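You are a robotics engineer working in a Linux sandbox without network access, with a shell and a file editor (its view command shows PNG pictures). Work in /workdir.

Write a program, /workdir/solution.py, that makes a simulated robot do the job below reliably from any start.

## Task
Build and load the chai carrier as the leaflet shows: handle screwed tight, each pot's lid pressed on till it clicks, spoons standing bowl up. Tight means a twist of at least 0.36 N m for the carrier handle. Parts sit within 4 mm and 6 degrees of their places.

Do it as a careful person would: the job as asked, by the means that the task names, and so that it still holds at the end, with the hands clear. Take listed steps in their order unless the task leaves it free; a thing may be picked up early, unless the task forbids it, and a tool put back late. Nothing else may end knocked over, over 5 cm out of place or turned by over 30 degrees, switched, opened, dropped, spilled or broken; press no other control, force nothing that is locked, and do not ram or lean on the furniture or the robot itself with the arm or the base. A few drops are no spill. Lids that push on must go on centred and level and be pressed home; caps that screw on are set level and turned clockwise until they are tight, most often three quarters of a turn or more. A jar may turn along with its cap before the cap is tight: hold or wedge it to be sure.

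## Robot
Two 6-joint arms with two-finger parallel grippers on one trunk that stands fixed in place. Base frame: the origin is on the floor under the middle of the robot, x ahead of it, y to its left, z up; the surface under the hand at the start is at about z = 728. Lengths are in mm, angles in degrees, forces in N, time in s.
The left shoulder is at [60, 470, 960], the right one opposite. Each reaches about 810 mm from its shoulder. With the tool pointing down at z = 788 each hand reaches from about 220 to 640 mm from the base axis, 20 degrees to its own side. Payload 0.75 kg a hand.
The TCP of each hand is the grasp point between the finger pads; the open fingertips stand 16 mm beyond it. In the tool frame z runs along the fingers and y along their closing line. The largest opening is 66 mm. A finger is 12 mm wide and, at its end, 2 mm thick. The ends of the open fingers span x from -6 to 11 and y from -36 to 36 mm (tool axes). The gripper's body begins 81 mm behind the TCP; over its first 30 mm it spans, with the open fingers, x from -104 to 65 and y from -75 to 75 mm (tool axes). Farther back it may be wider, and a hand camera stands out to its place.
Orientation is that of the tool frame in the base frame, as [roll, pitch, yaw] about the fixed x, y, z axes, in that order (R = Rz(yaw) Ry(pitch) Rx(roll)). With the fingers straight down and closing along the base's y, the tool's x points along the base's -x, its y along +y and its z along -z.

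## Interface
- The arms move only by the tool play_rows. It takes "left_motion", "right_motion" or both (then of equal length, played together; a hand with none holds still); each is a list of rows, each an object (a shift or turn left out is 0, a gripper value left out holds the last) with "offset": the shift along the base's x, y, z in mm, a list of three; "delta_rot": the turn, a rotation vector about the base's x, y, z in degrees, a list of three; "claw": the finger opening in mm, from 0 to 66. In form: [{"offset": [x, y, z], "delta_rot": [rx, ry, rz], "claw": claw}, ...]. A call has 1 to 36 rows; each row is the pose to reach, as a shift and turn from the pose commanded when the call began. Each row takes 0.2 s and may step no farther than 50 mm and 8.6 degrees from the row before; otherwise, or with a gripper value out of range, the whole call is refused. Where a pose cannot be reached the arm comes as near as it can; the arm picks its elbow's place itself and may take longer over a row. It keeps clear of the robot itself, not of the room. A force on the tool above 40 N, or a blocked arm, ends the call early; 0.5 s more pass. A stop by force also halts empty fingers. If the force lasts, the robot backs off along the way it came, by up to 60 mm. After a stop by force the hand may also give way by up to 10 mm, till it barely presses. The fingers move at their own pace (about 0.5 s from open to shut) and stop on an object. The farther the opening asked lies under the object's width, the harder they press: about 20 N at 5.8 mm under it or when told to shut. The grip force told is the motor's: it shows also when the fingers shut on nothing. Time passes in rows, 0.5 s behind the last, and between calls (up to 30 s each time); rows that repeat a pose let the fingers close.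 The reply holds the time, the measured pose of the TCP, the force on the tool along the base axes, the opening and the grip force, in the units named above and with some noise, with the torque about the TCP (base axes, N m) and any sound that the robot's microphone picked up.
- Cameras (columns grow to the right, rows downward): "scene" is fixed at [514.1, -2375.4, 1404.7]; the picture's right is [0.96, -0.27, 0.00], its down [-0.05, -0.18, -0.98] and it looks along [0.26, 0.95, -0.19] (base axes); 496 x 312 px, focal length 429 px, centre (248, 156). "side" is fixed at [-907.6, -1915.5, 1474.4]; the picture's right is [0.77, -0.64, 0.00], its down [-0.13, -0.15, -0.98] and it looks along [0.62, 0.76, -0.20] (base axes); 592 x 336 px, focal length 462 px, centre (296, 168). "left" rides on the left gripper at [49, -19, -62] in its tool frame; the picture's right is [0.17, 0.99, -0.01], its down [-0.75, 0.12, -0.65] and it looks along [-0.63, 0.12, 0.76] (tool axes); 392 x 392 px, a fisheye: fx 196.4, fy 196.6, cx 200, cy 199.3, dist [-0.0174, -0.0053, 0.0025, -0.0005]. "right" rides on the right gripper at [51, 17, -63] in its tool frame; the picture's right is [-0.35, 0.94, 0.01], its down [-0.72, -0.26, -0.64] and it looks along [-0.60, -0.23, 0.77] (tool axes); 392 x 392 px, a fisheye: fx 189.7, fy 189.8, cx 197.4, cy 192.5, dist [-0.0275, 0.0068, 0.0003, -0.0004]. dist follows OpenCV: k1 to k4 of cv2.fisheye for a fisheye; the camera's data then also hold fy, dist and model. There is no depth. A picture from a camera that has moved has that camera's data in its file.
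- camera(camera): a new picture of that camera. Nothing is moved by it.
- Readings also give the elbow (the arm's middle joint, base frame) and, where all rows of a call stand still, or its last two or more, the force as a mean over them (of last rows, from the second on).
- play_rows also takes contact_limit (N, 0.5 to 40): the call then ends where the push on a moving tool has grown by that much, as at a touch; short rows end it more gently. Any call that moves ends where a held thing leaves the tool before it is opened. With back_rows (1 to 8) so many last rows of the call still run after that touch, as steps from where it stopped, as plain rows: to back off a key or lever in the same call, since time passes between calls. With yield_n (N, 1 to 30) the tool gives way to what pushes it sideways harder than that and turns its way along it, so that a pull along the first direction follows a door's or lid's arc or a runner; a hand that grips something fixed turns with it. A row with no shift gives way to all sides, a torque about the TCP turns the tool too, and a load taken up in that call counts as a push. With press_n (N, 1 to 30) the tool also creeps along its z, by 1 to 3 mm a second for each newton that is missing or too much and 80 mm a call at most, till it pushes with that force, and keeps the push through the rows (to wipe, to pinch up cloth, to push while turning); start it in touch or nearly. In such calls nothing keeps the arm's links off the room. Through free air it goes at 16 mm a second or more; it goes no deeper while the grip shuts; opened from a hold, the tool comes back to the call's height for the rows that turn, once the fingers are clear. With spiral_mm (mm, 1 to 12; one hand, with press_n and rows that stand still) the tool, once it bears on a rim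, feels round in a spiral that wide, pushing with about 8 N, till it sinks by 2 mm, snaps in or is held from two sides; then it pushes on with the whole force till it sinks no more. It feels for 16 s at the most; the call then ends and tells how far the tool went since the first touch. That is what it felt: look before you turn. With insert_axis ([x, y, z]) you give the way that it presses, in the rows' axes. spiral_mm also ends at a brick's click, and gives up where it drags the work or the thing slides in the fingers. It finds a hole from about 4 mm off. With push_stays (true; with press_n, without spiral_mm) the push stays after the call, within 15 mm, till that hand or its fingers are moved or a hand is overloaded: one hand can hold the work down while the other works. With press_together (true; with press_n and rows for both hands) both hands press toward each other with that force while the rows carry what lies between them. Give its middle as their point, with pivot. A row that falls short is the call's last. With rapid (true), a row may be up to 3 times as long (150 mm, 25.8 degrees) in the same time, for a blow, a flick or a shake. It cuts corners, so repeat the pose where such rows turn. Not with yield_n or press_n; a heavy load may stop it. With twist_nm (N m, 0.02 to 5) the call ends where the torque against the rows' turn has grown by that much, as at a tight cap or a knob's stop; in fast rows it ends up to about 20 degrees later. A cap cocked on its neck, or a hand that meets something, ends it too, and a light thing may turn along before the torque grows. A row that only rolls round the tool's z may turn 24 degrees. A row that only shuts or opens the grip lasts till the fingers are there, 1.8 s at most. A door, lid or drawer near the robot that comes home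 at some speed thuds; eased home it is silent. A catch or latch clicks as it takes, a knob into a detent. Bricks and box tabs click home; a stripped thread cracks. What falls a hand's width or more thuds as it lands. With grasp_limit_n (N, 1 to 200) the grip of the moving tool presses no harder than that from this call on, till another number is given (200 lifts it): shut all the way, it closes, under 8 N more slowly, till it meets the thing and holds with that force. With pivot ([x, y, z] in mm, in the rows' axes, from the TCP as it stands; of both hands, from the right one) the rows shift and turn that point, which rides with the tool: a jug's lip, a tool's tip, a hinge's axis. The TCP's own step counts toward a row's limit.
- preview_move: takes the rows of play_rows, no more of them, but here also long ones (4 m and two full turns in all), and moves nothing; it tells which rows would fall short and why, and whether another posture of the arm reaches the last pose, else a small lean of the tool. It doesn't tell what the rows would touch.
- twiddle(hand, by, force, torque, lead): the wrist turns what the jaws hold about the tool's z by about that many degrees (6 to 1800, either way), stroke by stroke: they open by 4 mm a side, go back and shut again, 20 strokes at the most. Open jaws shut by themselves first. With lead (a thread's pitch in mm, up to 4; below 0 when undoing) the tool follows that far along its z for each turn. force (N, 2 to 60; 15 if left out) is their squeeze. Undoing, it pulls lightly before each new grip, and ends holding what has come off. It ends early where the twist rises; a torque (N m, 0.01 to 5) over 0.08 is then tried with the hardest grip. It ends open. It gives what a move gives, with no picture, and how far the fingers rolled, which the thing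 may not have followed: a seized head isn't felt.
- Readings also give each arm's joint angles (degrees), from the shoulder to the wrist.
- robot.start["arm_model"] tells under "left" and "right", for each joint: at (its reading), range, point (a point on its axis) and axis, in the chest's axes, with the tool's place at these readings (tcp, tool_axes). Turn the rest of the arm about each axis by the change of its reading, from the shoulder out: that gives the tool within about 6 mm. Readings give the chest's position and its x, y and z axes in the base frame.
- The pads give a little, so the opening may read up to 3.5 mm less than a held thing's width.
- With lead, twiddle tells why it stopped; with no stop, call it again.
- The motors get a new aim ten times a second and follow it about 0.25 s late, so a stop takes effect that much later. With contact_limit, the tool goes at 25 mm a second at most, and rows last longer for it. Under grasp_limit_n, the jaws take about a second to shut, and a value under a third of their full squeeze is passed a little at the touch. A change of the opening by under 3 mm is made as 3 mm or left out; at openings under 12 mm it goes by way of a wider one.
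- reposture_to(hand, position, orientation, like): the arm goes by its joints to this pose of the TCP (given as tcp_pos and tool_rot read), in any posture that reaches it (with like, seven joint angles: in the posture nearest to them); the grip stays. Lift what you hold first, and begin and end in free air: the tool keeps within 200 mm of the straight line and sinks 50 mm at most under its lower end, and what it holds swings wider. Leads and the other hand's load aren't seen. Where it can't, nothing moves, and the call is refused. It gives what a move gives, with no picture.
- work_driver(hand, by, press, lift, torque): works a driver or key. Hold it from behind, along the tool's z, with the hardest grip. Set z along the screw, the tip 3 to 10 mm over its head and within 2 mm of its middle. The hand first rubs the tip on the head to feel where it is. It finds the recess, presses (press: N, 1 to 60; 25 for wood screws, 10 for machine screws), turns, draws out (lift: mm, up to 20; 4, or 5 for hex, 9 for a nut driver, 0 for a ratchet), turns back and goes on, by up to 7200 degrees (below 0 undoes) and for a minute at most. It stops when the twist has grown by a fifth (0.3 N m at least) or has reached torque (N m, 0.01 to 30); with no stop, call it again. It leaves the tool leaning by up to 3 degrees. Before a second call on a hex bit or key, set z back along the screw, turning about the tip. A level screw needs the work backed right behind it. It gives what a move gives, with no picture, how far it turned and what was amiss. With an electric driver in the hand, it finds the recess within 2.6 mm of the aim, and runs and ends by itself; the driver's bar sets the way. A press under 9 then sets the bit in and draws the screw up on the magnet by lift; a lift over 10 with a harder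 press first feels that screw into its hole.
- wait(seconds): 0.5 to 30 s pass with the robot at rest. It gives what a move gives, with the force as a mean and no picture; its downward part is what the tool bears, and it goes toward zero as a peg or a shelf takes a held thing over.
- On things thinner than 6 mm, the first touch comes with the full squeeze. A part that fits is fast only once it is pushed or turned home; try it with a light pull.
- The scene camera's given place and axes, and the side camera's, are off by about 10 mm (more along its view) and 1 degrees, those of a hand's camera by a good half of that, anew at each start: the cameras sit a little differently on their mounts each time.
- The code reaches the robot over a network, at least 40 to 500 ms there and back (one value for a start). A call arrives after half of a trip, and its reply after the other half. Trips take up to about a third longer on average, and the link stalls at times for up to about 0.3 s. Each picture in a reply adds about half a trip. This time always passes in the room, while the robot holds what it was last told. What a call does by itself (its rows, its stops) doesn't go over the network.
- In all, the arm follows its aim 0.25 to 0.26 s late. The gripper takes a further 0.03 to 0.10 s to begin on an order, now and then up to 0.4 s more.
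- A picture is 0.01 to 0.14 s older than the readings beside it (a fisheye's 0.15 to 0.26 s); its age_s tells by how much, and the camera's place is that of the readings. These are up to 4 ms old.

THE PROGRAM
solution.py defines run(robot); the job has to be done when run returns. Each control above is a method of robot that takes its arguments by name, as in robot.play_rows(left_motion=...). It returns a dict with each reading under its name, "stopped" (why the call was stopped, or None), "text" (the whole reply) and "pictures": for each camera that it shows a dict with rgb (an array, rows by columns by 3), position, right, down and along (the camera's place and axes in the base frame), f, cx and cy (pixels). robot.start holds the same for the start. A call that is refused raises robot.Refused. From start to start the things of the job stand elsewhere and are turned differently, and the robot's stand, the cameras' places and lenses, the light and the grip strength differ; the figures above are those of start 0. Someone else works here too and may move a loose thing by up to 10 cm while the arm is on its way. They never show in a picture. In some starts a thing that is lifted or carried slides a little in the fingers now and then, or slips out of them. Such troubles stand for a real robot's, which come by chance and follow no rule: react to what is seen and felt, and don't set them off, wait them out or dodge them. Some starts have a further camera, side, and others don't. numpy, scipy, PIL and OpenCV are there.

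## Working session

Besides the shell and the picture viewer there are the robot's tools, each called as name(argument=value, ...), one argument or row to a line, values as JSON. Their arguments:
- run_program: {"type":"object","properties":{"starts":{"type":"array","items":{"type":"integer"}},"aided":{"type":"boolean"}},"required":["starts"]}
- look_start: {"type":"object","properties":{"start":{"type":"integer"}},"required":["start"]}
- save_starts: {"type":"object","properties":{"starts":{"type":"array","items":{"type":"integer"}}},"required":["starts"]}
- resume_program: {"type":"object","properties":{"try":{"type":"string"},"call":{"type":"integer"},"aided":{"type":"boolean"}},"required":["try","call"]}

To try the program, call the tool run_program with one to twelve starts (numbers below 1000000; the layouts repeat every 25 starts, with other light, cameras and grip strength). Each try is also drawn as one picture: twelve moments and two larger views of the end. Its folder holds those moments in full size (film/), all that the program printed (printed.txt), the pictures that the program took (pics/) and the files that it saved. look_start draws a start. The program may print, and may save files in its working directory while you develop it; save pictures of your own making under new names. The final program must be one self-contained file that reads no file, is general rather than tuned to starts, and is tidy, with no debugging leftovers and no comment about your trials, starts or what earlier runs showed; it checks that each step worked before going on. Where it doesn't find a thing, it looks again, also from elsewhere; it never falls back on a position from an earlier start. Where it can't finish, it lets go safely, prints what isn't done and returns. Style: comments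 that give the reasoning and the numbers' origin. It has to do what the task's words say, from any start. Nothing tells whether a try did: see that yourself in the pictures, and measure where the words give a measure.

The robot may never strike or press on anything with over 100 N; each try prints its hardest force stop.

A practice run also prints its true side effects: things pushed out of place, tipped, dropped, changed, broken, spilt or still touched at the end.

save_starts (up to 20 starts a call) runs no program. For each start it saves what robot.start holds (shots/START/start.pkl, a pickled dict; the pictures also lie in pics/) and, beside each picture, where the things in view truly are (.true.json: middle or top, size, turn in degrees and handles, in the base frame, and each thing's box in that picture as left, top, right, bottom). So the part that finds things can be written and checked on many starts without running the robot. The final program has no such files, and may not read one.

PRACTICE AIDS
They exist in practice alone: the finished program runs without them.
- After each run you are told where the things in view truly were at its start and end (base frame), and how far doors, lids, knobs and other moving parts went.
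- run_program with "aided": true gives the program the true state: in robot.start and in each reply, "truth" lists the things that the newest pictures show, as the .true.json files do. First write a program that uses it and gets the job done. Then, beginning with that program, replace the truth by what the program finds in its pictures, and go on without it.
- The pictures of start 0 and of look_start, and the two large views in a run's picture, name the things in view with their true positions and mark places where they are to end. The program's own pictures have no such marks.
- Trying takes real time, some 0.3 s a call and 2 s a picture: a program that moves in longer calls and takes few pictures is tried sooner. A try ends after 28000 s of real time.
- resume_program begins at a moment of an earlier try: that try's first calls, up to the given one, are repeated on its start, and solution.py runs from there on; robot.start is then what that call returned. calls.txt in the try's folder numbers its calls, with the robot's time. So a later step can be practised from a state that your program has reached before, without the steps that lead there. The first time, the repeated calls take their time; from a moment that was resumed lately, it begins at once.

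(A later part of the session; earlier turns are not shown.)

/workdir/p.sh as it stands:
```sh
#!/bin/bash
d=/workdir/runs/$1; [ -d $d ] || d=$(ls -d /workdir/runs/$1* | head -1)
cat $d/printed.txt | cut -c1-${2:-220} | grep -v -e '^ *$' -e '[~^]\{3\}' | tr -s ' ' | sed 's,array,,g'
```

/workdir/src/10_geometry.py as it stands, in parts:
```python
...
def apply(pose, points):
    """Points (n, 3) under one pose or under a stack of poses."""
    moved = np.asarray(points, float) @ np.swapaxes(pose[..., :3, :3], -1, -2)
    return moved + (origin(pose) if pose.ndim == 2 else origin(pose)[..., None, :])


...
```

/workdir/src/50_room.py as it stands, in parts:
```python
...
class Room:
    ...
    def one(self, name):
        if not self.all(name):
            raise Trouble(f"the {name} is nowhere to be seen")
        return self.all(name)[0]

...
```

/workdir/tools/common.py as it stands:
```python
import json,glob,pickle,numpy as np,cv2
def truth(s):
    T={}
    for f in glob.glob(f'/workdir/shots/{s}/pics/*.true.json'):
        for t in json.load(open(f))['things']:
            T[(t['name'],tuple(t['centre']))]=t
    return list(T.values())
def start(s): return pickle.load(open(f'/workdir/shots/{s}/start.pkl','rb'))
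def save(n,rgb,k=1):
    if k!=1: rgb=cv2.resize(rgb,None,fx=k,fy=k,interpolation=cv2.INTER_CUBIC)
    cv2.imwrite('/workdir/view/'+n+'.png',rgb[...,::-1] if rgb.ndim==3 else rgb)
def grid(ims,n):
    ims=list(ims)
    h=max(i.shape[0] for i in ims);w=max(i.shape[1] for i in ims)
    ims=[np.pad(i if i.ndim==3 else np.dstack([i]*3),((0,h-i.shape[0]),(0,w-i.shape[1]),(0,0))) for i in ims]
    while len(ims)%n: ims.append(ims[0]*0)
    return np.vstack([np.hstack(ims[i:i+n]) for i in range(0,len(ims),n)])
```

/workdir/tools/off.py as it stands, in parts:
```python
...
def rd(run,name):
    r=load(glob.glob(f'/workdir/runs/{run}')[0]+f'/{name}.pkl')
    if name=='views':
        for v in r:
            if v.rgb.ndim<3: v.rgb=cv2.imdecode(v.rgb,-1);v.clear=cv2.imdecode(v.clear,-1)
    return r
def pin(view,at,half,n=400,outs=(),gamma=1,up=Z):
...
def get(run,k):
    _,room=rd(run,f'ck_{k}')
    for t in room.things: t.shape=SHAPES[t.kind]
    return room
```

```bash
cd /workdir && cat src/90_run.py src/dev.py exp/full.py tools/off.py tools/ed.py; ./p.sh 078_start1003 170 | sed -n '/CHECKPOINT 3/,$p' | head -90
```

```text
# --------------------------------------------------------------------------------------
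# Running the steps, and recovering from trouble.
# --------------------------------------------------------------------------------------
def set_aside(room, arm):
    """Put what is held back where it came from, or else on any free spot."""
    thing = arm.held
    turns = ANY_TURN if thing.kind in ROUND else HALF_TURN
    spots = arm.taken_from[None]
    if thing.kind not in ("plate", "spoon"):  # these two go nowhere but on their rest or block
        spots = spots[clearance(spots, thing.shape.pieces, room.obstacles()) > 0]
        spots = np.vstack([spots, free_spots(room, thing, room.obstacles())])
    put_down(room, arm, best_place(room, arm, (spots[:, None] @ turns).reshape(-1, 4, 4)))


def set_down_anyhow(room, arm):
    """The last resort: go over the spot that the thing came from, if there is a way, and lower
    it till it rests on whatever is below, or as far as the arm can."""
    arm.guess_command()
    arm.fix_command()
    hands = np.array([arm.taken_from @ inv(arm.in_hand), arm.taken_at])  # as it stood, or as it was taken
    q, ok = arm.solve(shift(np.outer((0, 30, 70, 120, 200), Z)) @ hands[:, None])
    for goal in [goal for goal in q[:, 1:][ok[:, 1:] & ok[:, :1]] if room.route(arm, goal) is not None][:1]:
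        with contextlib.suppress(Trouble):
            room.travel(arm, goal)
    if arm.held:
        lowest = apply(arm.pose @ arm.in_hand, arm.held.shape.corners)[:, 2].min()
        with contextlib.suppress(Trouble):
            lower(arm, shift((room.table - lowest) * Z) @ arm.pose)
    release(arm)


def clear_hands(room):
    """Let go of everything without dropping it, and take the hands away."""
    for arm in sorted(room.arms, key=lambda arm: bool(arm.held and arm.held.seat is None)):
        for unload in (set_aside, set_aside, set_down_anyhow, set_down_anyhow):
            try:
                if arm.held and arm.held.seat is None:
                    unload(room, arm)
                elif not room.is_parked(arm):
                    release(arm)
                room.park(arm)
                break
            except Exception as trouble:
                note('CLEARING', repr(trouble), '>'.join(f.name for f in traceback.extract_tb(trouble.__traceback__)[1:]))  #DEV
                print(f"While clearing the {arm.side} hand: {trouble}.")
                room.failed.append(arm.pose)


TRIES = 5


def attempt(robot, room, what, step, *args):
    """Do a step; after trouble, let go, see how things stand now, and try again."""
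    for tries in range(TRIES):
        try:
            if tries and room.ground is not None:
                look_again(room, everywhere=tries > 1)
            step(room, *args)
            checkpoint(room)  #DEV
            room.failed, room.reserve = [], RESERVE
            return True
        except Exception as trouble:  # also a refused call, or a fit that breaks down on some picture
            print(f"Trouble with {what}: {trouble}.")
            note('TROUBLE', type(trouble).__name__, 'at', '>'.join(f.name for f in traceback.extract_tb(trouble.__traceback__)[1:]))  #DEV
            room.failed += [arm.pose for arm in room.arms if not room.is_parked(arm)]
            clear_hands(room)
    return False


def run(robot):
    room = Room(robot)
    steps = [("the parts found", prepare)] + STEPS
    room, steps = resume(robot, room, steps)  #DEV
    while steps and (attempt(robot, room, *steps[0]) or steps[0][1] is clear_way):  # that one can wait
        steps.pop(0)
    steps += [step for step in LAST_STEPS if "rest" in room.homes and not attempt(robot, room, *step)]
    clear_hands(room)
    print("Not done: " + "; ".join(step[0] for step in steps) + "." if steps else "The carrier is built and loaded.")
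# ---------------- development only ----------------
import pickle, time, traceback, sys, io
np.set_printoptions(precision=1, suppress=True, linewidth=220)
DEV = {'views': [], 'calls': 0, 'log': [], 'truth': {}, 'clock': 0, 'rec': []}
def _fmt(a): return round(float(a), 2) if isinstance(a, (float, np.floating)) else a
def note(*a): print(f"[{DEV['calls']}/{len(DEV['views'])}]", *map(_fmt, a))
def record(tag, *a): DEV['rec'].append((tag, DEV['calls'], len(DEV['views']), a))
class Spy:
    def __init__(s, robot): s._r = robot; s.start = robot.start; s.Refused = robot.Refused
    def __getattr__(s, name):
        f = getattr(s._r, name)
        def call(**kw):
            r = f(**kw); DEV['calls'] += 1
            DEV.update({k: v for k, v in r.items() if k.endswith(('_tcp_pos', '_grip_force'))})
            if 'truth' in r:
                for t in r['truth']:
                    old = [o for o in DEV['truth'] if o['name'] == t['name'] and all(norm(np.subtract(o['centre'], n['centre'])) > 9 for n in r['truth'] if n['name'] == t['name'])]
                    d = [round(norm(np.subtract(DEV[a + '_tcp_pos'], t['centre']))) for a in ('left', 'right')]
                    held = any(DEV[a + '_grip_force'] > 5 and k < (130 + 120 * ('slide_carrier' in [f.name for f in traceback.extract_stack()])) for a, k in zip(('left', 'right'), d))
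                    if old and not held and not ('spoon' in t['name'] and t['tilt'] < 8 and min(d) < 50) and 'slide_carrier' not in [f.name for f in traceback.extract_stack()] and not DEV.get('quiet') and all(norm(np.subtract(o['centre'], t['centre'])) > 9 for o in DEV['truth'] if o['name'] == t['name']):
                        note('!!MOVED', t['name'], old[0]['centre'], t['centre'], t['tilt'], 'hands', d)
                DEV['truth'] = r['truth']
            DEV['clock'] = r.get('clock', DEV['clock'])
            DEV['log'].append((DEV['calls'], name, kw, {k: v for k, v in r.items() if k not in ('pictures',)}))
            extra = {k: v for k, v in r.items() if not k.startswith(('left_', 'right_', 'chest', 'head', 'left joints', 'right joints')) and k not in ('text', 'truth', 'pictures', 'clock', 'taken', 'stops so far') and v}
            if extra: note('   robot says', extra)
            return r
        return call
_look = Arm.look
def _devlook(self):
    v = _look(self); v.index = len(DEV['views']); v.truth = DEV['truth']; v.call = DEV['calls']; c = copy.copy(v); c.rgb = cv2.imencode('.png', v.rgb)[1]; c.clear = cv2.imencode('.png', v.clear)[1]; DEV['views'].append(c); return v
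Arm.look = _devlook
_follow = Arm.follow
def _devfollow(self, path, **o):
    q0 = self.q.copy(); r = _follow(self, path, **o)
    record('follow', self.side, q0, np.array(path), self.q.copy(), self.aim(), self.sense.copy(), self.command_known, r, getattr(self.held, 'name', None)); return r
Arm.follow = _devfollow
def feel(a): return np.r_[a.reply[a.side + '_wrist_force']], 100 * np.r_[a.reply[a.side + '_torque']], a.width, a.reply[a.side + '_grip_force']
View.__getstate__ = lambda s: {k: v for k, v in s.__dict__.items() if k != 'tone'}
class _P(pickle.Pickler):
    def persistent_id(s, o):
        if isinstance(o, Spy): return 'ROBOT'
        if isinstance(o, type) and globals().get(o.__name__) is o and o.__module__ == Arm.__module__: return o.__name__
def dump(name, obj):
    with open(name, 'wb') as f: _P(f).dump(obj)
def load(name, robot=None):
    class U(pickle.Unpickler):
        def persistent_load(s, pid): return robot if pid == 'ROBOT' else globals()[pid]
    return U(open(name, 'rb')).load()
RESUME = None
DEV['step'] = 0
def checkpoint(room):
    dump(f'ck_{DEV["step"]}.pkl', (DEV['calls'], room)); note('CHECKPOINT', DEV['step'], 'clock', DEV['clock']); DEV['step'] += 1
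    if DEV['step'] > DEV.get('last', 99): raise SystemExit
def resume(robot, room, steps):
    if not RESUME: return room, steps
    DEV['calls'], room = load(f'/workdir/runs/{RESUME[0]}/ck_{RESUME[1]}.pkl', robot); DEV['step'] = RESUME[1] + 1
    if isinstance(room, tuple): room = room[0]; room.homes = {'rest': room.rest_home, 'base': room.base_home}; room.wanted = dict(STOCK, rest=1); room.in_work = None
    for t in room.things: t.shape = SHAPES[t.kind]
    if len(room.arms) > 1: room.arms[1].partner, room.arms[0].partner = room.arms
    room.facing = getattr(room, 'facing', 0.)
    LAST_STEPS[:] = LAST_STEPS[max(0, DEV['step'] - len(steps)):]
    return room, steps[DEV['step']:]
def rel(name, spot=None):
    "true pose relative to the base"
    b = true('base')
    if not b: return None
    b = b[0]; B = shift([*b['centre'][:2], b['foot_top_z'][0]]) @ turn(2, wrap(b['yaw'] + 90, 180) - 90)
    r = [(apply(inv(B), t['centre'])[:2], t['foot_top_z'][0] - b['foot_top_z'][0], t['tilt']) for t in true(name) if t['name'].endswith(name)]
    return [x for x in r if spot is None or norm(x[0] - np.array(spot)[:2]) < 30]
def stock_errors(room):
    out = []
    for t in room.things:
        T = [x for x in DEV['truth'] if x['name'].endswith(t.kind) and (t.name == t.kind or t.name.split()[0] in x['name'])]
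        e = min([norm((t.middle - x['centre'])[:2]) for x in T], default=0)
        if e > 10: out.append((t.name, t.middle, round(e)))
    return out
def true(name): return [t for t in DEV['truth'] if name in t['name']]
def tsay(name): return [(t['centre'], t['yaw'], t['tilt']) for t in true(name)]
_run = run
def run(robot):
    t0 = time.time(); DEV['truth'] = robot.start.get('truth', {})
    if RESUME: Room.__init__ = lambda *a: None
    try: _run(Spy(robot))
    except SystemExit: pass
    except Exception: print(traceback.format_exc())
    finally:
        dump('views.pkl', DEV['views']); dump('log.pkl', DEV['log']); dump('rec.pkl', DEV['rec'])
        import resource; print('real', round(time.time() - t0), 'MB', resource.getrusage(0).ru_maxrss // 1000, 'cpu', round(time.process_time())); print(' ' * 3000)
import glob,sys,types,time,os
from common import *
np.set_printoptions(precision=2,suppress=True,linewidth=220)
for f in sorted(glob.glob('/workdir/src/[0-9]*.py')): exec(compile(open(f).read(),f,'exec'))
class FakeRobot:
    def __init__(s,d): s.start=d
def over(view,outs=(),k=3,crop=None,mask=False,gamma=1):
    im=np.uint8((np.asarray(view.rgb)/255.)**gamma*255)
    if mask is not False:
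        m=view.clear if mask is True else mask
        im=im.copy();im[(cv2.dilate(m,np.ones((3,3)))-m)>0]=(0,0,255)
    im=cv2.resize(im,None,fx=k,fy=k,interpolation=cv2.INTER_CUBIC)
    for o,col in zip(outs,[(0,255,0),(255,0,255),(0,255,255),(255,255,0)]*20):
        for u in view.project(np.asarray(o)[:,:3]): cv2.circle(im,tuple(np.int32(((u+.5)*k-.5)*8)),8,col,-1,cv2.LINE_AA,3)
    if crop is not None:
        c=np.int32(view.project(np.asarray(crop[0],float))*k);h=int(crop[1]*k);im=np.pad(im,((h,h),(h,h),(0,0)));c=np.clip(c,0,392*k).astype(int);im=im[c[1]:c[1]+2*h,c[0]:c[0]+2*h]
    return im[::-1,::-1]
exec(compile(open('/workdir/src/dev.py').read(),'/workdir/src/dev.py','exec'))
np.set_printoptions(precision=2,suppress=True,linewidth=220)
def rd(run,name):
    r=load(glob.glob(f'/workdir/runs/{run}')[0]+f'/{name}.pkl')
    if name=='views':
        for v in r:
            if v.rgb.ndim<3: v.rgb=cv2.imdecode(v.rgb,-1);v.clear=cv2.imdecode(v.clear,-1)
    return r
def pin(view,at,half,n=400,outs=(),gamma=1,up=Z):
    "virtual pinhole picture looking at a point, +-half mm wide there"
    at=np.asarray(at,float);d=unit(at-view.eye);r=unit(np.cross(d,up));dn=np.cross(d,r)
    u,v=np.meshgrid(*[np.linspace(-half,half,n)]*2)
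    px=view.project(at+u[...,None]*r+v[...,None]*dn)
    im=cv2.remap(view.rgb,np.float32(px),None,cv2.INTER_CUBIC);im=np.uint8((im/255.)**gamma*255)
    for o,col in zip(outs,[(0,255,0),(255,0,255),(0,255,255),(255,255,0)]*20):
        P=np.asarray(o)[:,:3]-view.eye;P=P/(P@d)[:,None]*norm(at-view.eye)
        for a,b in zip(P@r,P@dn): cv2.circle(im,(int((a/half+1)/2*(n-1)*8),int((b/half+1)/2*(n-1)*8)),8,col,-1,cv2.LINE_AA,3)
    return im
def wire(piece,n=8):
    h=ConvexHull(piece);E=set()
    for s,nb,eq in zip(h.simplices,h.neighbors,h.equations):
        for k in range(3):
            if eq[:3]@h.equations[nb[k]][:3]<.999: E.add(tuple(sorted(np.delete(s,k))))
    return np.vstack([np.linspace(piece[a],piece[b],n) for a,b in E])
def surveys(pat='0[01][923]_start*'):
    return sorted([d.split('/')[-2] for d in glob.glob(f'/workdir/runs/{pat}/ck_sur.pkl')],key=lambda d:int(d.split('start')[1]))
def sur(d):
    V=rd(d,'views');_,(room,plate,G)=rd(d,'ck_sur');DEV['truth']=V[-1].truth;return V,room,plate,G
def get(run,k):
    _,room=rd(run,f'ck_{k}')
    for t in room.things: t.shape=SHAPES[t.kind]
    return room
def sub(f,*pairs):
    f='/workdir/'+(f if '/' in f else 'src/'+f);s=open(f).read()
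    for a,b in zip(pairs[::2],pairs[1::2]):
        if isinstance(a,tuple):
            assert s.count(a[0])==1,(f,a[0],s.count(a[0]));i=s.index(a[0]);j=s.index(a[1],i+1) if a[1] else len(s);s=s[:i]+b+s[j:]
        else:
            assert s.count(a)==1,(f,a,s.count(a));s=s.replace(a,b)
    open(f,'w').write(s)
[222/68] CHECKPOINT 3 clock 422.6
[223/68] PLAN handle right True 0.59 14.25 14.0 [ 1.5 0. 135.7] [370.9 29.2 768.1]
[226/69] seen handle 1.67 [-0.4 -0.8 -0.3 -0.1 1.2 -0.6]
[228/69] at [-1.3 -0.4 -1. -0.1 -0. 0. ]
[229/69] width 18.9 [-1.2 -0. -0.8 -0.1 -0. 0. ]
[231/70] hold handle 0.79 105 [ 0.4 -0.5 -0.6 -0.1 -1.1 0.1] 18.9
[234/71] hold handle 0.8 104 [-0.5 0.2 -0.1 0.2 0.1 0.1] 18.9
[234/71] carrier 0.93 247 [-0.3 0.1 0.9 0. 0.1 0.1]
[236/71] near [0.4 0.8 3.2] [ 7.8 11.2 -3.5]
[238/71] over [ 0.4 -0.3 4.9]
[239/71] enter 1.0 [ 0.7 0.3 -1.1] [11. 19. -0.8]
[240/71] enter 1.8 [ -1.9 -1.1 -13.5] [ 2.2 4.3 -5.9]
[241/71] down False [-1.4 0.2 -4.6] None
[244/72] hold handle 0.71 105 [-0.1 -1.2 -0.6 -0.4 -1.3 0.9] 17.0
[244/72] carrier 0.97 263 [ 1.8 -2.3 0.8 0. 0.1 -0.1]
[246/72] near [-2.3 0.5 0.7] [13.8 22.4 0.5]
[249/72] over [ 0.1 -0. 1.4]
[250/72] enter 1.0 [ 1.1 0.8 -4.6] [ 7.3 12.7 9.3]
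[252/73] carrier 0.98 236 [-0.2 -0.1 0.5 -0. 0.2 -0.1]
[252/73] down True [1.7 2. 3.3] None
[255/74] carrier 0.89 280 [-0.1 -0.1 1.3 0. 0.1 0.1]
[255/74] INSPECT handle 0.3 0.5 1.0 [ 0.7 2.4 -3.9] 1.63 None
Trouble with the handle screwed on tight: the handle does not sit in its place.
[263/77] TROUBLE Trouble at screw_on_handle>insert>inspect
[268/78] carrier 0.97 337 [ 0.2 -0.2 1.3 0.1 0. -0.1]
[274/81] looked again []
[276/81] PLAN handle right True 0.41 15.98 14.0 [ 1.5 0. 135.7] [368.1 28. 768.1]
[278/82] seen handle 0.5 [ 2.7 9.5 -0.1 4.3 -2.2 1.1]
Trouble with the handle screwed on tight: the handle is not where it should be.
[278/82] TROUBLE Trouble at screw_on_handle>insert>fetch>pick>grasp>look_closely
[284/83] carrier 0.98 346 [ 0.8 0.6 1.5 0.2 0. -0.1]
[329/104] looked again []
Trouble with the handle screwed on tight: no loose handle is to be seen.
[329/104] TROUBLE Trouble at screw_on_handle>insert>choose
[334/105] carrier 0.97 359 [-0.8 -0.8 1.1 0.1 0. 0.1]
[372/123] looked again []
Trouble with the handle screwed on tight: no loose handle is to be seen.
[372/123] TROUBLE Trouble at screw_on_handle>insert>choose
[376/124] carrier 0.97 350 [-0. 0.4 1. 0.1 0. -0. ]
[414/142] looked again []
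Trouble with the handle screwed on tight: no loose handle is to be seen.
[414/142] TROUBLE Trouble at screw_on_handle>insert>choose
Trouble with the carrier and the plate's rest back in their places: no hand can get at the rest.
[417/142] TROUBLE Trouble at put_back>clear_way>move_rest>pick>grasp>get_ready
[419/143] carrier 0.98 353 [ 0.5 0.4 1.4 0.1 0. -0.1]
[426/146] looked again []
Trouble with the carrier and the plate's rest back in their places: no hand can get at the rest.
[426/146] TROUBLE Trouble at put_back>clear_way>move_rest>pick>grasp>get_ready
[431/147] carrier 0.97 357 [-0.4 -0.4 1.1 0.1 0.1 0.1]
[475/168] looked again []
Trouble with the carrier and the plate's rest back in their places: no hand can get at the rest.
[475/168] TROUBLE Trouble at put_back>clear_way>move_rest>pick>grasp>get_ready
[480/169] carrier 0.98 351 [ 0. 0.1 1.3 0.1 0. -0. ]
[524/190] looked again []
Trouble with the carrier and the plate's rest back in their places: no hand can get at the rest.
[524/190] TROUBLE Trouble at put_back>clear_way>move_rest>pick>grasp>get_ready
[529/191] carrier 0.97 358 [-0. -0.2 1.1 0.1 0.1 -0. ]
[573/212] looked again []
Trouble with the carrier and the plate's rest back in their places: no hand can get at the rest.
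[573/212] TROUBLE Trouble at put_back>clear_way>move_rest>pick>grasp>get_ready
[576/212] CHECKPOINT 4 clock 1065.5
Not done: the handle screwed on tight; glass 1 in its hole; glass 2 in its hole; glass 3 in its hole; glass 4 in its hole; glass 5 in its hole; glass 6 in its hole; the p
real 1213 MB 708 cpu 184
```

```bash
cd /workdir && cat src/80_job.py
```

```text
# --------------------------------------------------------------------------------------
# The job.
# --------------------------------------------------------------------------------------
CARRIER_BODY = box((-165, 165), (-77, 77), (0, PLATE_SEAT))


def sink_plate(room, arm, target):
    """Lower the plate over the stud and then the pins; tells whether it got there. Where it
    lands on them it is stirred, aimed 5 mm deeper, which makes some 2 N. A harder push tips it
    in the fingers while the hand sinks on, so only the camera can tell how far it has got."""
    plate = arm.held
    for height in (60, 36, 36, 36):
        room.travel(arm, arm.solve(shift(height * Z) @ target @ inv(arm.in_hand))[0])
        check_hold(room, arm)
        if height < 40 and lean(plate.pose) < 3:
            break
    hand = inv(level(plate.pose, origin(plate.pose)[2])) @ arm.pose  # a slight sag is left as it is
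    arm.settle(shift(32 * Z) @ target @ hand, within=0.6)
    circles = [shift(radius * heading(np.arange(0, 361, 40))) for radius in (1, 1.6, 2.2, 3)]
    turns = [turn(2, angle * np.array([0.5, 1, 0, -0.5, -1])) for angle in (0.6, 1.2, 2)]
    for top, stirs in ((STUD_TOP, circles), (PIN_TOP, turns)):
        landed = top + 3 - PLATE_SEAT  # the plate is 3 mm thick
        goal = shift((landed - 5) * Z) @ target
        for stir in (*stirs, None):
            arm.move(shift(-1.5 * Z) @ goal @ hand, step=2.5)
            check_hold(room, arm)
            note('SINK', landed, (origin(arm.pose) - origin(target @ hand)), untwist(inv(target) @ plate.pose), rel('ring plate'))  #DEV
            if (origin(plate.pose) - origin(target))[2] < landed - 2:
                break
            if stir is None or lean(plate.pose) > 10:
                arm.move(shift(36 * Z) @ target @ hand, step=5)
                return False
            arm.follow(arm.solve(goal @ stir @ hand)[0])
    arm.move(target @ hand, step=2.5)
    return True


def lift_plate(room, plan, sagging):
    """Lift the plate till its lowest edge is clear of the rest. One that is to sag is held
    lightly meanwhile, so that it does so now, with that edge on the rest, and not on the way."""
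    arm, plate, squeeze = plan.arm, plan.thing, 20
    grasp(room, plan)
    for _ in range(12):
        tilt = 180 - lean(arm.in_hand) if sagging else np.inf  # each lift adds 12 degrees at most
        if apply(plate.pose, plate.shape.corners)[:, 2].min() < room.table + PLATE_REST + 8:
            arm.move(shift(25 * Z) @ arm.pose, step=5, grasp_limit_n=squeeze if tilt < 27 else 20 if tilt < 34 else 200)
        elif tilt < 34 and squeeze > (6 if tilt < 20 else 8):
            squeeze = max(squeeze - 4, 6)
            arm.grip(0, grasp_limit_n=squeeze)
        else:
            break
        check_hold(room, arm)
    arm.grip(0, grasp_limit_n=200)


def fit_plate(room):
    """The held plate hides the base, so the empty hand goes there first to measure it. From
    then on the other hand's camera tells by how much the base has moved."""
    base, plate = room.one("base"), room.one("plate")
    seats = shift(PLATE_SEAT * Z) @ HALF_TURN
    sagging = min(arm.strength() for arm in room.arms) < FIRM_GRIP
    plan = Plan(room, plate, base.pose @ seats, grips=SAGGING_GRIPS if sagging else None)
    arm, views = plan.arm, []
    find_carrier(room, arm.partner)
    watched = base.pose
    get_ready(room, plan)
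    for rise in (85, 35):
        room.travel(arm, room.raised(arm, arm.solve(plan.target @ plan.end_grip)[0], rise)[-1])
        views.append(arm.look())
    if not locate_carrier(room, views, STUD_TOP * Z):
        raise Trouble("the base is not where it was")
    correction = base.pose @ inv(watched)
    note('correction', sagging, untwist(inv(watched) @ base.pose))  #DEV
    lift_plate(room, plan, sagging)
    aside = arm.q
    for aim in AIMS:
        room.travel(arm, aside)
        move_carrier(room, inv(correction) @ base.pose)
        find_carrier(room, arm.partner)
        room.park(arm.partner)
        note('watched', untwist(inv(watched) @ base.pose), tsay('base'))  #DEV
        move_carrier(room, correction @ (base.pose if apart(base.pose, watched) > 1.5 else watched))
        target = best_place(room, arm, base.pose @ seats)
        if sink_plate(room, arm, shift(aim) @ target):
            break
    else:
        raise Trouble("the plate does not go over the stud and the pins")
    release(arm)
    found = refit(Thing("plate", target), [arm.look()], slack=(6, 6, 6, 4, 4, 4), reaches=(10, 8, 6, 4, 3, 2))
    plate.pose, off = found.pose, untwist(inv(target) @ found.pose)
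    note('INSPECT plate', found.merit, off, rel('ring plate'))  #DEV
    if found.merit < 1 or abs(off[2]) > 4.5 or norm(off[3:5]) > 2.5:  # on one pin it would lean by 3 degrees
        raise Trouble("the plate does not lie flat on the sleeve")
    plate.seat = inv(base.pose) @ target
    move_carrier(room, level(plate.pose @ inv(plate.seat), origin(base.pose)[2]))


def straight_way(start, goal, step):
    return np.array([between(start, goal, part) for part in np.linspace(0, 1, int(apart(start, goal) / step) + 2)])


def tow_way(room, goal):
    """Poses by which the carrier slides to about the goal, keeping as far as it can from
    what stands beside its way. Found stage by stage on a lattice."""
    line = straight_way(room.one("base").pose, goal, 8)
    side, yaw = combos(np.arange(-60, 61, 4), np.arange(-22.5, 23, 1.5))
    poses = line[:, None] @ shift(np.outer(side, X)) @ turn(2, yaw)
    others = room.obstacles(room.carrier() + room.all("rest"))
    gaps = np.array([clearance(row, [CARRIER_BODY], others) for row in poses])
    costs = np.exp(-gaps / 4) + 0.01 * ((side / 30)**2 + (yaw / 10)**2)

    def excess(arm, points, reach):
        return np.maximum(norm((points - origin(arm.shoulder))[..., :2]) - reach, 0)

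    # In the end, one hand has to stand upright over the stud, and one that reaches the spoons
    # has to get round behind the handle. The reaches follow from the arm's links.
    ends, spoons = poses[-1], room.one("block").middle
    costs[-1] = 4 * costs[-1] + 0.1 * np.min([excess(arm, origin(ends), 555) for arm in room.arms], 0) + 0.02 * np.min(
        [excess(arm, spoons, 740) + excess(arm, origin(ends @ shift([-150 * arm.sign, 58, 0])), 530) for arm in room.arms], 0)
    steps = cdist(*[np.c_[side / 4, yaw / 1.5]] * 2)
    steps = np.where(steps < 1.5, 0.004 * steps, np.inf)
    total, came = np.where((side == 0) & (yaw == 0), 0, np.inf), []
    for cost in costs[1:]:
        came.append((total + steps).argmin(1))
        total = (total + steps).min(1) + cost
    way = [total.argmin()]
    for before in came[::-1]:
        way.insert(0, before[way[0]])
    note('tow gap', gaps[np.arange(len(way)), way].min())  #DEV
    return poses[np.arange(len(way)), way]


def slide_carrier(room, arm, way, hand):
    """Take the hand along with the carrier, keeping its pose in the carrier's axes."""
    q, ok = arm.solve(way @ hand)
    if not ok.all():
        raise Trouble("the carrier's way is out of reach")
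    arm.follow(q[1:])
    arm.follow([2 * q[-1] - arm.q])  # the soft arm lags under the drag: go on by as much
    note('towed', untwist(inv(arm.true_pose(q[-1])) @ arm.pose), tsay('base'), tsay('handle'))  #DEV
    arm.follow([arm.q])
    move_carrier(room, level(arm.pose @ inv(hand), room.table))


def rest_spots(room, stations, spots=None):
    """Where the plate's rest may go, on the given spots or anywhere free, and what will be in
    the way when it is taken from there: the carrier at the stations, with its handle and with
    the glasses, or with the pots too if the glasses are in by now."""
    rest, filled = room.one("rest"), BIG_HOLES[:6 if room.loose("glass") else 8]
    load = np.vstack([SHAPES["base"].spheres, SHAPES["plate"].spheres + [0, 0, PLATE_SEAT, 0],
                      rod(40 * Z, 150 * Z, 6, 10), spheres(ring(172 * Z, 32, 16)[:, :3], 10)]
                     + [rod(hole + 30 * Z, hole + 80 * Z, 33, 15) for hole in filled])
    later = np.vstack([room.obstacles(room.carrier() + [rest])]
                      + [spheres(apply(pose, load[:, :3]), load[:, 3]) for pose in stations])
    if spots is None:
        spots = (free_spots(room, rest, later, 4)[:, None] @ HALF_TURN).reshape(-1, 4, 4)
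    return spots, later


def move_rest(room, stations, spots=None, limit=None):
    """Put the rest elsewhere; with a limit, only if that can be done at a lower cost."""
    spots, later = rest_spots(room, stations, spots)
    plan = Plan(room, room.one("rest"), spots, later=later)
    if limit is None or plan.cost < limit:
        pick(room, plan)
        put_down(room, plan.arm, plan.target)


def rests_in_way(room, way):
    return [rest for rest in room.all("rest") if clearance(way, [CARRIER_BODY], rest.spheres()).min() < 0]


def tow_plan(room, arm, way):
    plate = room.one("plate")
    others = room.obstacles(room.carrier() + rests_in_way(room, way))
    return Plan(room, plate, way[-1:] @ plate.seat, [arm], others, grips=WEB_GRIPS)


def tow(room, arm, way):
    """Pull the carrier along by its plate. Should the fingers lose it, they take it anew,
    since half way the carrier leaves no spot for the rest in the other hand."""
    base, goal = room.one("base"), way[-1]
    for _ in range(3):
        try:
            grasp(room, tow_plan(room, arm, way))
            slide_carrier(room, arm, way, inv(way[0]) @ arm.pose)
        except Trouble as trouble:
            print(f"While pulling the carrier: {trouble}.")
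            room.failed.append(arm.pose)
        release(arm, 20)
        if not locate_carrier(room, [arm.look()]):
            find_carrier(room, arm)
        if apart(base.pose, goal) < 25:
            return room.park(arm)
        way = tow_way(room, goal)
    raise Trouble("the carrier does not come along")


def bring_near(room):
    """The base stands too far off for an upright hand, so it takes the place of the rest: one
    hand holds the rest up while the other pulls the carrier by its plate."""
    base = room.one("base")
    if "rest" not in room.homes:
        room.wanted["rest"] = 1
        take_stock(room, [view for arm in room.arms for view in room.look_at(arm, room.centre)], patch(room.centre, 200))
        room.homes["rest"] = level(room.one("rest").pose, room.table)
    if len(room.arms) == 1:  # then it stands right before that arm
        return
    near, far = room.homes["rest"], room.homes["base"]
    # Nearer than x = 358, a hand would not fit between the carrier and the robot's deck. Beyond
    # 405 an upright hand is stretched; there the table goes on for 120 mm before the rest's middle.
    onward = max(np.clip(origin(near)[0], 358, 405) - origin(near)[0], -30)
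    goal = between(near, far, onward / (origin(far) - origin(near))[0])
    rest, way = room.one("rest"), tow_way(room, goal)
    if apart(way[0], way[-1]) < 25:
        return
    pulls = {arm: tow_plan(room, arm, way).cost for arm in room.arms}
    spots, later = rest_spots(room, way[-1:])
    lift = min((Plan(room, rest, spots, [arm], later) for arm in room.arms), key=lambda plan: plan.cost + pulls[plan.arm.partner])
    cost = lift.cost + pulls[lift.arm.partner]
    if cost > 7 and rests_in_way(room, way):  # one of the hands is hard put to it: is there room beside the way?
        move_rest(room, way[::-4], limit=cost - min(pulls.values()))
    if not rests_in_way(room, way):
        return tow(room, min(pulls, key=pulls.get), way)
    pick(room, lift)
    room.park(lift.arm)
    tow(room, lift.arm.partner, way)
    spots, later = rest_spots(room, [base.pose])
    put_down(room, lift.arm, best_place(room, lift.arm, np.vstack([spots, [lift.target]]), later))


def pushing_hands(plate, best):
    """Poses of the shut fingers in touch with the plate's near edge: at the best spot along
    it, or else at those where the load leaves most room."""
    hands = Grips(*[([x, -84, -11], np.arange(20, 161, 10), TILTS[1:9], 16, 0, 0, abs(x - best) / 15)
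                    for x in (best, 0, -85, 85)])
    for _ in range(4):
        gaps = clearance(hands.poses, finger_pieces(0), rod([-120, -74, -2], [120, -74, -2], 0, 2))
        hands.poses = shift(np.outer(gaps, Y)) @ hands.poses
    hands.poses = inv(plate.seat) @ shift(PLATE_SEAT * Z) @ hands.poses  # the plate may lie either way round
    return hands


def push_toward(room, home):
    """Push the carrier on by 50 mm at most, along a line through its middle. A line that passes
    beside the middle steers it, as if its friction acted 130 mm out."""
    base, plate = room.one("base"), room.one("plate")
    x, y, _, _, _, yaw = untwist(inv(base.pose) @ home)
    slant = np.clip(x / max(y, 25), -0.35, 0.35)  # more, and the fingers would slide along the edge
    way = base.pose @ shift(np.outer(np.linspace(-12, np.clip(y - 12, 25, 50), 9), [slant, 1, 0]))
    hands = pushing_hands(plate, -74 * slant + np.clip(130**2 * np.radians(yaw) / max(y, 80), -70, 70))
    plan = Plan(room, plate, way[-1:] @ plate.seat, later=room.obstacles(room.carrier()), grips=hands)
    if plan.cost == np.inf:
        raise Trouble("no hand can get at the carrier's edge")
    note('PUSH', plan.arm.side, plan.cost, x, y, yaw, 180 - lean(plan.grip), bearing(axis_of(plan.grip)), origin(plan.grip))  #DEV
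    arm, hand = plan.arm, plate.seat @ plan.grip
    room.park(arm.partner)
    arm.grip(0)
    room.travel(arm, arm.solve(shift(30 * Z) @ way[0] @ hand)[0])
    arm.settle(way[0] @ hand, within=2.5, tries=2)
    slide_carrier(room, arm, way, hand)
    arm.move(base.pose @ shift([0, -25, 25]) @ hand, step=10)
    find_carrier(room)


def clear_way(room, limit=None):
    """Take the rest out of the carrier's way home. This is tried as soon as the glasses have
    left room for it, since pots are handed from arm to arm on that ground."""
    base = room.one("base")
    way = straight_way(base.pose, room.homes["base"], 40)
    if rests_in_way(room, way):
        move_rest(room, [*(way @ shift(12 * X)), *(way @ shift(-12 * X)), base.pose @ shift(-50 * Y)], limit=limit)


def put_back(room):
    """Push the carrier home, since a grip on the handle might work it loose; then bring the
    rest home. The task allows 50 mm, of which half is left for errors."""
    base, rest, homes = room.one("base"), room.one("rest"), room.homes
    for _ in range(10):
        _, y, _, _, _, yaw = untwist(inv(base.pose) @ homes["base"])
        if y < (23 if abs(yaw) < 15 else -5):  # one that is askew may go a little beyond
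            break
        clear_way(room)
        push_toward(room, homes["base"])
    if apart(base.pose, homes["base"]) > 40:
        raise Trouble("the carrier has not got back to its place")
    if apart(rest.pose, homes["rest"]) > 30 or abs(wrap(untwist(inv(rest.pose) @ homes["rest"])[5], 180)) > 20:
        spots = homes["rest"] @ shift(box((0, -15, 15), (0, -15, 15), [0]))
        gaps = clearance(spots, rest.shape.pieces, room.obstacles([rest]))
        spots = spots[:1] if gaps[0] > 20 else spots[gaps >= min(gaps.max(), 6)]
        if room.reserve < 0:  # no hand could bring it back as it lay; its two ends are alike
            spots = np.vstack([spots, spots @ HALF_TURN[1]])
        move_rest(room, [base.pose], spots)


def bowl_offset(room, spoon):
    """How far the bowl of a spoon in the carrier stands off the upright through its hole. It is
    seen from three sides, and each camera's place is taken from the plate in its picture."""
    base, views = room.one("base"), look_round(room, spoon.middle)
    cameras = {view: inv(base.pose) @ view.pose for view in views if locate_carrier(room, [view], apply(spoon.seat, 35 * Z))}
    for view, pose in cameras.items():
        view.pose = base.pose @ pose
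    foot = apply(base.pose, origin(spoon.seat))
    found = max((refit(Thing("spoon", shift(foot) @ twist(np.r_[0, 0, 0, tilt]) @ turn(2, yaw)), list(cameras),
                       room.resting(spoon), (1, 1, 0.5, 2, 2, 20), foot, (4, 3, 2, 2))
                 for tilt in (0 * Z, *(4 * heading(np.arange(0, 360, 60)))) for yaw in range(0, 180, 45)),
                key=lambda found: found.merit)
    note('BOWL', len(views), len(cameras), found.merit, ((apply(found.pose, BOWL_MIDDLE) - foot) @ base.pose[:3, :3])[:2], rel('spoon', origin(spoon.seat)))  #DEV
    record('bowl', [(v.index, v.pose) for v in cameras], found.pose, base.pose, origin(spoon.seat))  #DEV
    if found.merit < 0.85:  # the glasses veil it, and it is known to stand there
        raise Trouble("the spoon's bowl is not seen")
    spoon.seat = inv(base.pose) @ shift(foot) @ turn(2, bearing(axis_of(found.pose, 0)))
    return (apply(found.pose, BOWL_MIDDLE) - foot) * [1, 1, 0]


def lead_bowl(room, spoon, off):
    """Lead a spoon's bowl a little past the upright, to where its tip is, in a pinch so light
    that it swivels and does not drag the carrier. Tells whether a hand could get at it."""
    base, stroke = room.one("base"), -off - 2.5 * unit(off)
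    spoon.pose, room.reserve = shift(off) @ base.pose @ spoon.seat, 1
    plan = Plan(room, spoon, shift([stroke]) @ spoon.pose, later=room.obstacles([spoon]), grips=BOWL_GRIPS)
    if plan.cost == np.inf:
        return False
    note('PLAN', plan.arm.side, plan.cost, 180 - lean(spoon.pose @ plan.grip), plan.opening, origin(plan.grip)[2])  #DEV
    get_ready(room, plan)
    arm, hand = plan.arm, inv(base.pose) @ spoon.pose @ plan.grip
    room.travel(arm, arm.solve(base.pose @ hand @ shift(-BACK * Z))[0])
    views = [arm.look()]
    if not locate_carrier(room, views, apply(spoon.seat, 35 * Z)):  # from low down, the glasses hide the plate
        found = [refit(glass, views, room.resting()) for glass in room.all("glass")]
        if sum(now.merit > 1.2 and norm(now.middle - glass.middle) < 7 for now, glass in zip(found, room.all("glass"))) < 2:
            raise Trouble("the carrier is not where it was")
    reach_for(arm, spoon, base.pose @ hand)
    arm.grip(0, grasp_limit_n=3)
    note('pinched', arm.width, rel('spoon', origin(spoon.seat)))  #DEV
    arm.settle(shift(stroke) @ base.pose @ hand, within=1, tries=3)
    note('moved', origin(arm.pose) - origin(base.pose @ hand) - stroke, rel('spoon', origin(spoon.seat)))  #DEV
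    release(arm, plan.opening - arm.width)
    return True


def right_spoons(room):
    """A spoon leans by up to 6 degrees where its tip has gone to the other side of the socket.
    With its bowl over 5.5 mm aside, its middle may be beyond the task's 4 mm."""
    for spoon in [spoon for _, spot in SPOONS for spoon in seated_at(room, "spoon", spot)]:
        off, tries = bowl_offset(room, spoon), 0
        while norm(off) > 5.5 and tries < 6 and lead_bowl(room, spoon, off):
            off, tries = bowl_offset(room, spoon), tries + 1
        if norm(off) > 5.5:
            print(f"A spoon leans in its hole, with its bowl {norm(off):.0f} mm aside.")


# The task asks for 0.36 N m. The wrist's own friction reads as 0.1 more, and a margin is added.
TIGHT = 0.62
PITCH = 1.25  # an M8 thread


def turn_bar(arm, push):
    """One stroke clockwise, a call at a time since a thread comes tight within a few degrees.
    Gives the twist at its end."""
    arm.follow([arm.q], effort=pushing(arm, -push * Z))
    twist_felt = 0.0
    while twist_felt < TIGHT and arm.q[5] < 156:
        arm.play([arm.command @ turn(2, min(16 if twist_felt < 0.2 else 2.5, 160 - arm.q[5]))])
        twist_felt = arm.reply[arm.side + "_torque"][2]
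        if twist_felt > .17: note('twist', arm.q[5], *feel(arm), tsay('handle'), tsay('base'))  #DEV
    arm.follow([arm.q - 0.5 * np.eye(6)[5]])
    return twist_felt


def on_bar(arm, handle):
    """The upright grip on the handle's bar that leaves the wrist most room to turn it."""
    grips = [frame(apply(handle.pose, (BAR_HEIGHT + 3) * Z), -Z, way * axis_of(handle.pose, 0)) for way in (1, -1)]
    q, ok = arm.solve(np.array(grips))
    return grips[np.where(ok & (q[:, 5] > -160), q[:, 5], np.inf).argmin()]


def stand_handle(room, handle, height, along):
    """Note how high the handle stands on the stud, and which way its bar points."""
    base = room.one("base")
    handle.seat = shift(height * Z) @ turn(2, bearing(along) - bearing(axis_of(base.pose, 0)))
    handle.pose = base.pose @ handle.seat


def find_bar(room, arm, handle):
    """Look how the handle stands on the stud; it may have turned any way."""
    views, height = [arm.look()], origin(handle.seat)[2]
    found = max((refit(Thing("handle", handle.pose @ turn(2, yaw)), views, slack=(5, 5, 3, 1, 1, 12))
                 for yaw in range(0, 180, 9)), key=lambda found: found.merit)
    note('bar', found.merit, apply(inv(room.one("base").pose), origin(found.pose)), bearing(axis_of(found.pose, 0)), tsay('handle'))  #DEV
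    record('seen', views[0].index, 'handle', found.pose)  #DEV
    if found.merit < 1:
        if height > PLATE_SEAT:  # it has not been turned yet, so it may have toppled
            handle.seat, room.in_work = None, handle
        raise Trouble("the handle is not seen on the stud")
    stand_handle(room, handle, height, axis_of(found.pose, 0))
    handle.pose = found.pose


def screw_on_handle(room):
    """One hand holds the carrier by its plate while the other turns the bar from above. A hand
    that works alone presses the carrier onto the table instead: 8 N hold it against some 1 N m."""
    insert(room, "handle", THREAD_START * Z)
    handle, plate = room.one("handle"), room.one("plate")
    arm = room.nearest_arm(handle.middle)
    holders = [other for other in room.arms if other is not arm]
    if holders:
        room.fixtures.append(rod(apply(handle.pose, 270 * Z), apply(handle.pose, 370 * Z), 130, 30))  # the turning hand
        plan = Plan(room, plate, plate.pose[None], holders, grips=WEB_GRIPS)
        room.fixtures.pop()
        grasp(room, plan)
    arm.grip(44)
    room.travel(arm, arm.solve(shift(BACK * Z) @ on_bar(arm, handle))[0])
    find_bar(room, arm, handle)
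    goal = on_bar(arm, handle)
    room.travel(arm, arm.solve(shift(BACK * Z) @ goal)[0])
    for _ in range(14):  # half a turn each; the thread is about four turns long
        arm.move(goal, step=10)
        arm.settle(goal, within=1.2, tries=2)
        if not 13 < arm.grip(0) < 23:
            raise Trouble("the fingers missed the handle's bar")
        begin = arm.q[5]
        tight = turn_bar(arm, 3 if holders else 8) >= TIGHT
        note('stroke', arm.q[5], origin(arm.pose) - origin(goal), *feel(arm), tsay('handle'), tsay('base'))  #DEV
        goal = goal @ turn(2, arm.q[5] - begin) @ shift((arm.q[5] - begin) / 360 * PITCH * Z)
        stand_handle(room, handle, PLATE_SEAT, axis_of(goal, 0))
        arm.grip(44)
        arm.move(shift(32 * Z) @ goal, step=12)
        if tight:
            break
        back = arm.q - 180 * np.eye(6)[5]
        if all(arm.follow(np.linspace(arm.q, back, 24)) for _ in range(2)):
            raise Trouble("the hand is stopped as it turns back for the next stroke")
        goal = goal @ turn(2, 180)
    if holders:
        release(holders[0], 20)
        move_carrier(room, plate.pose @ inv(plate.seat))
    else:
        find_carrier(room)
    if not tight:
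        raise Trouble("the handle turns but does not come tight")


# The leaflet's steps. Far holes are filled before near ones, which would be in the hand's way.
POTS = (("white", 40), ("green", -40))
SPOONS = list(zip(("far", "near"), SPOON_HOLES + SPOON_SEAT * Z))
STEPS = [
    ("the sleeve on the stud", insert, "sleeve", TRAY_FLOOR * Z),
    ("the ring plate on the base", fit_plate),
    ("the carrier within reach", bring_near),
    ("the handle screwed on tight", screw_on_handle),
    *[(f"glass {i + 1} in its hole", insert, "glass", spot)
      for i, spot in enumerate(box((50, -50, -128), (40, -40), [TRAY_FLOOR]))],
    ("the plate's rest out of the way", clear_way, np.inf),
    *[(f"the {colour} pot in its hole", insert, colour + " pot", [128, y, TRAY_FLOOR]) for colour, y in POTS],
    *[(f"the {colour} lid pressed on", insert, colour + " lid", [128, y, 66]) for colour, y in POTS],
    *[(f"the {which} spoon in its hole", insert, "spoon", spot) for which, spot in SPOONS],
]
# These are done even where the work had to be broken off.
LAST_STEPS = [
    ("the carrier and the plate's rest back in their places", put_back),
    ("the spoons' lean checked", right_spoons),
]
```

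```bash
cd /workdir && grep -n "STUD_TOP\|PLATE_SEAT\|BAR_HEIGHT" src/35_shapes.py | head; grep -n -A14 '"handle"' src/35_shapes.py | head -40; ls runs/078_start1003 runs/078_start1003/film; cat t.sh
```

```text
101:PLATE_REST, TRAY_FLOOR, PLATE_SEAT, PIN_TOP, STUD_TOP = 19.0, 4.0, 41.0, 48.0, 56.0
103:BAR_HEIGHT = 131.2  # the axis of the handle's wooden bar above its socket's mouth
122:    "base": Shape(lathe((TRAY_FLOOR, STUD_TOP - 0.5, 3.8))
128:    "handle": Shape(lathe((0, 17.5, 12.9), (17.5, 25.5, 12.8, 5), (25.5, BAR_HEIGHT - 9, 5))
129:                    + [(x0 * X + BAR_HEIGHT * Z, x1 * X + BAR_HEIGHT * Z, r0, r1)
128:    "handle": Shape(lathe((0, 17.5, 12.9), (17.5, 25.5, 12.8, 5), (25.5, BAR_HEIGHT - 9, 5))
129-                    + [(x0 * X + BAR_HEIGHT * Z, x1 * X + BAR_HEIGHT * Z, r0, r1)
130-                       for x0, x1, r0, r1 in ((-39.6, 0, 8, 10.8), (0, 39.6, 10.8, 8))]),
131-    "glass": Shape(lathe((0, 85, 21, 28.5)), spacing=9, see_through=True,
132-                   lines=[ring(85 * Z, 27.7, 44, RIDGE), ring(7 * Z, 20, 16, RIDGE), ring(1 * Z, 20, 20, RIDGE)]),
133-    "pot": Shape(lathe((1, 69.3, 24.3)), lines=[ring(69.3 * Z, 22.3, 30)]),
134-    "lid": Shape(lathe((0, 11, 28), (11, 22, 6), (22, 27, 8))),
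135-    "spoon": Shape(lathe((0, 86, 2.55)), ovals=[(BOWL_MIDDLE, np.array([12, 3.5, 18]))],
136-                   lines=[ring(0, 2.55, 40)]),  # its tip is small, but counts much
137-    # Not parts of the carrier: the plate's rest, and the block that the spoons stand in.
138-    "rest": Shape(boxes=[((-95, -83), (-69, 69), (0, 16)), ((83, 95), (-69, 69), (0, 16)),
139-                         ((-84, 84), (-6, 6), (0, 6))]),
140-    "block": Shape(boxes=[((-40, 40), (-22, 22), (6, 36)), ((-100, 40), (-30, 30), (0, 6))], spacing=3),
141-    # Only in the way: the tiffin's bowls, and the leaflets, which lean back over their feet.
142-    "bowl": Shape(lathe((0, 52, 50)), spacing=6),
runs/078_start1003:
calls.txt
ck_0.pkl
ck_1.pkl
ck_2.pkl
ck_3.pkl
ck_4.pkl
film
film.png
log.pkl
pics
printed.txt
rec.pkl
solution.py
views.pkl

runs/078_start1003/film:
00_0s.png
01_41s.png
02_69s.png
03_117s.png
04_194s.png
05_247s.png
06_350s.png
07_437s.png
08_600s.png
09_827s.png
10_919s.png
11_1065s.png
#!/bin/bash
for d in $(ls -dv /workdir/runs/$1*); do echo "== $(basename $d)"; /workdir/p.sh $(basename $d) 130 | grep -e rouble -e TROUBLE -e MOVED -e "Not done" -e built -e "^real" -e Error -e While -e '^ File' -e 'tight route' -e 'robot says' | grep -v "'snap'" | head -${2:-14}; done
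```

```bash
cd /workdir/tools && cat > x.py <<'E'
from off import *
run='078_start1003'
L=rd(run,'log')
for c,name,kw,r in L:
    if 233<=c<=256: print(c,name,r['right_tcp_pos'],r['right_gripper_width'],r['right_wrist_force'],r.get('sound'))
V=rd(run,'views');room=get(run,3);B=room.one('base').pose
at=apply(B,60*Z)
save('a',grid([pin(V[i],at,60,400) for i in (70,71,72,73)]+[pin(V[i],at,200,400) for i in (74,75,76,77)],4))
E
python3 x.py
```

```text
233 play_rows [376.1, 33.8, 924.0] 18.9 [-7.7, -14.0, -3.2] NoneTraceback (most recent call last):
  File "/workdir/tools/x.py", line 5, in <module>
    if 233<=c<=256: print(c,name,r['right_tcp_pos'],r['right_gripper_width'],r['right_wrist_force'],r.get('sound'))
                                 ~^^^^^^^^^^^^^^^^^
KeyError: 'right_tcp_pos'
```

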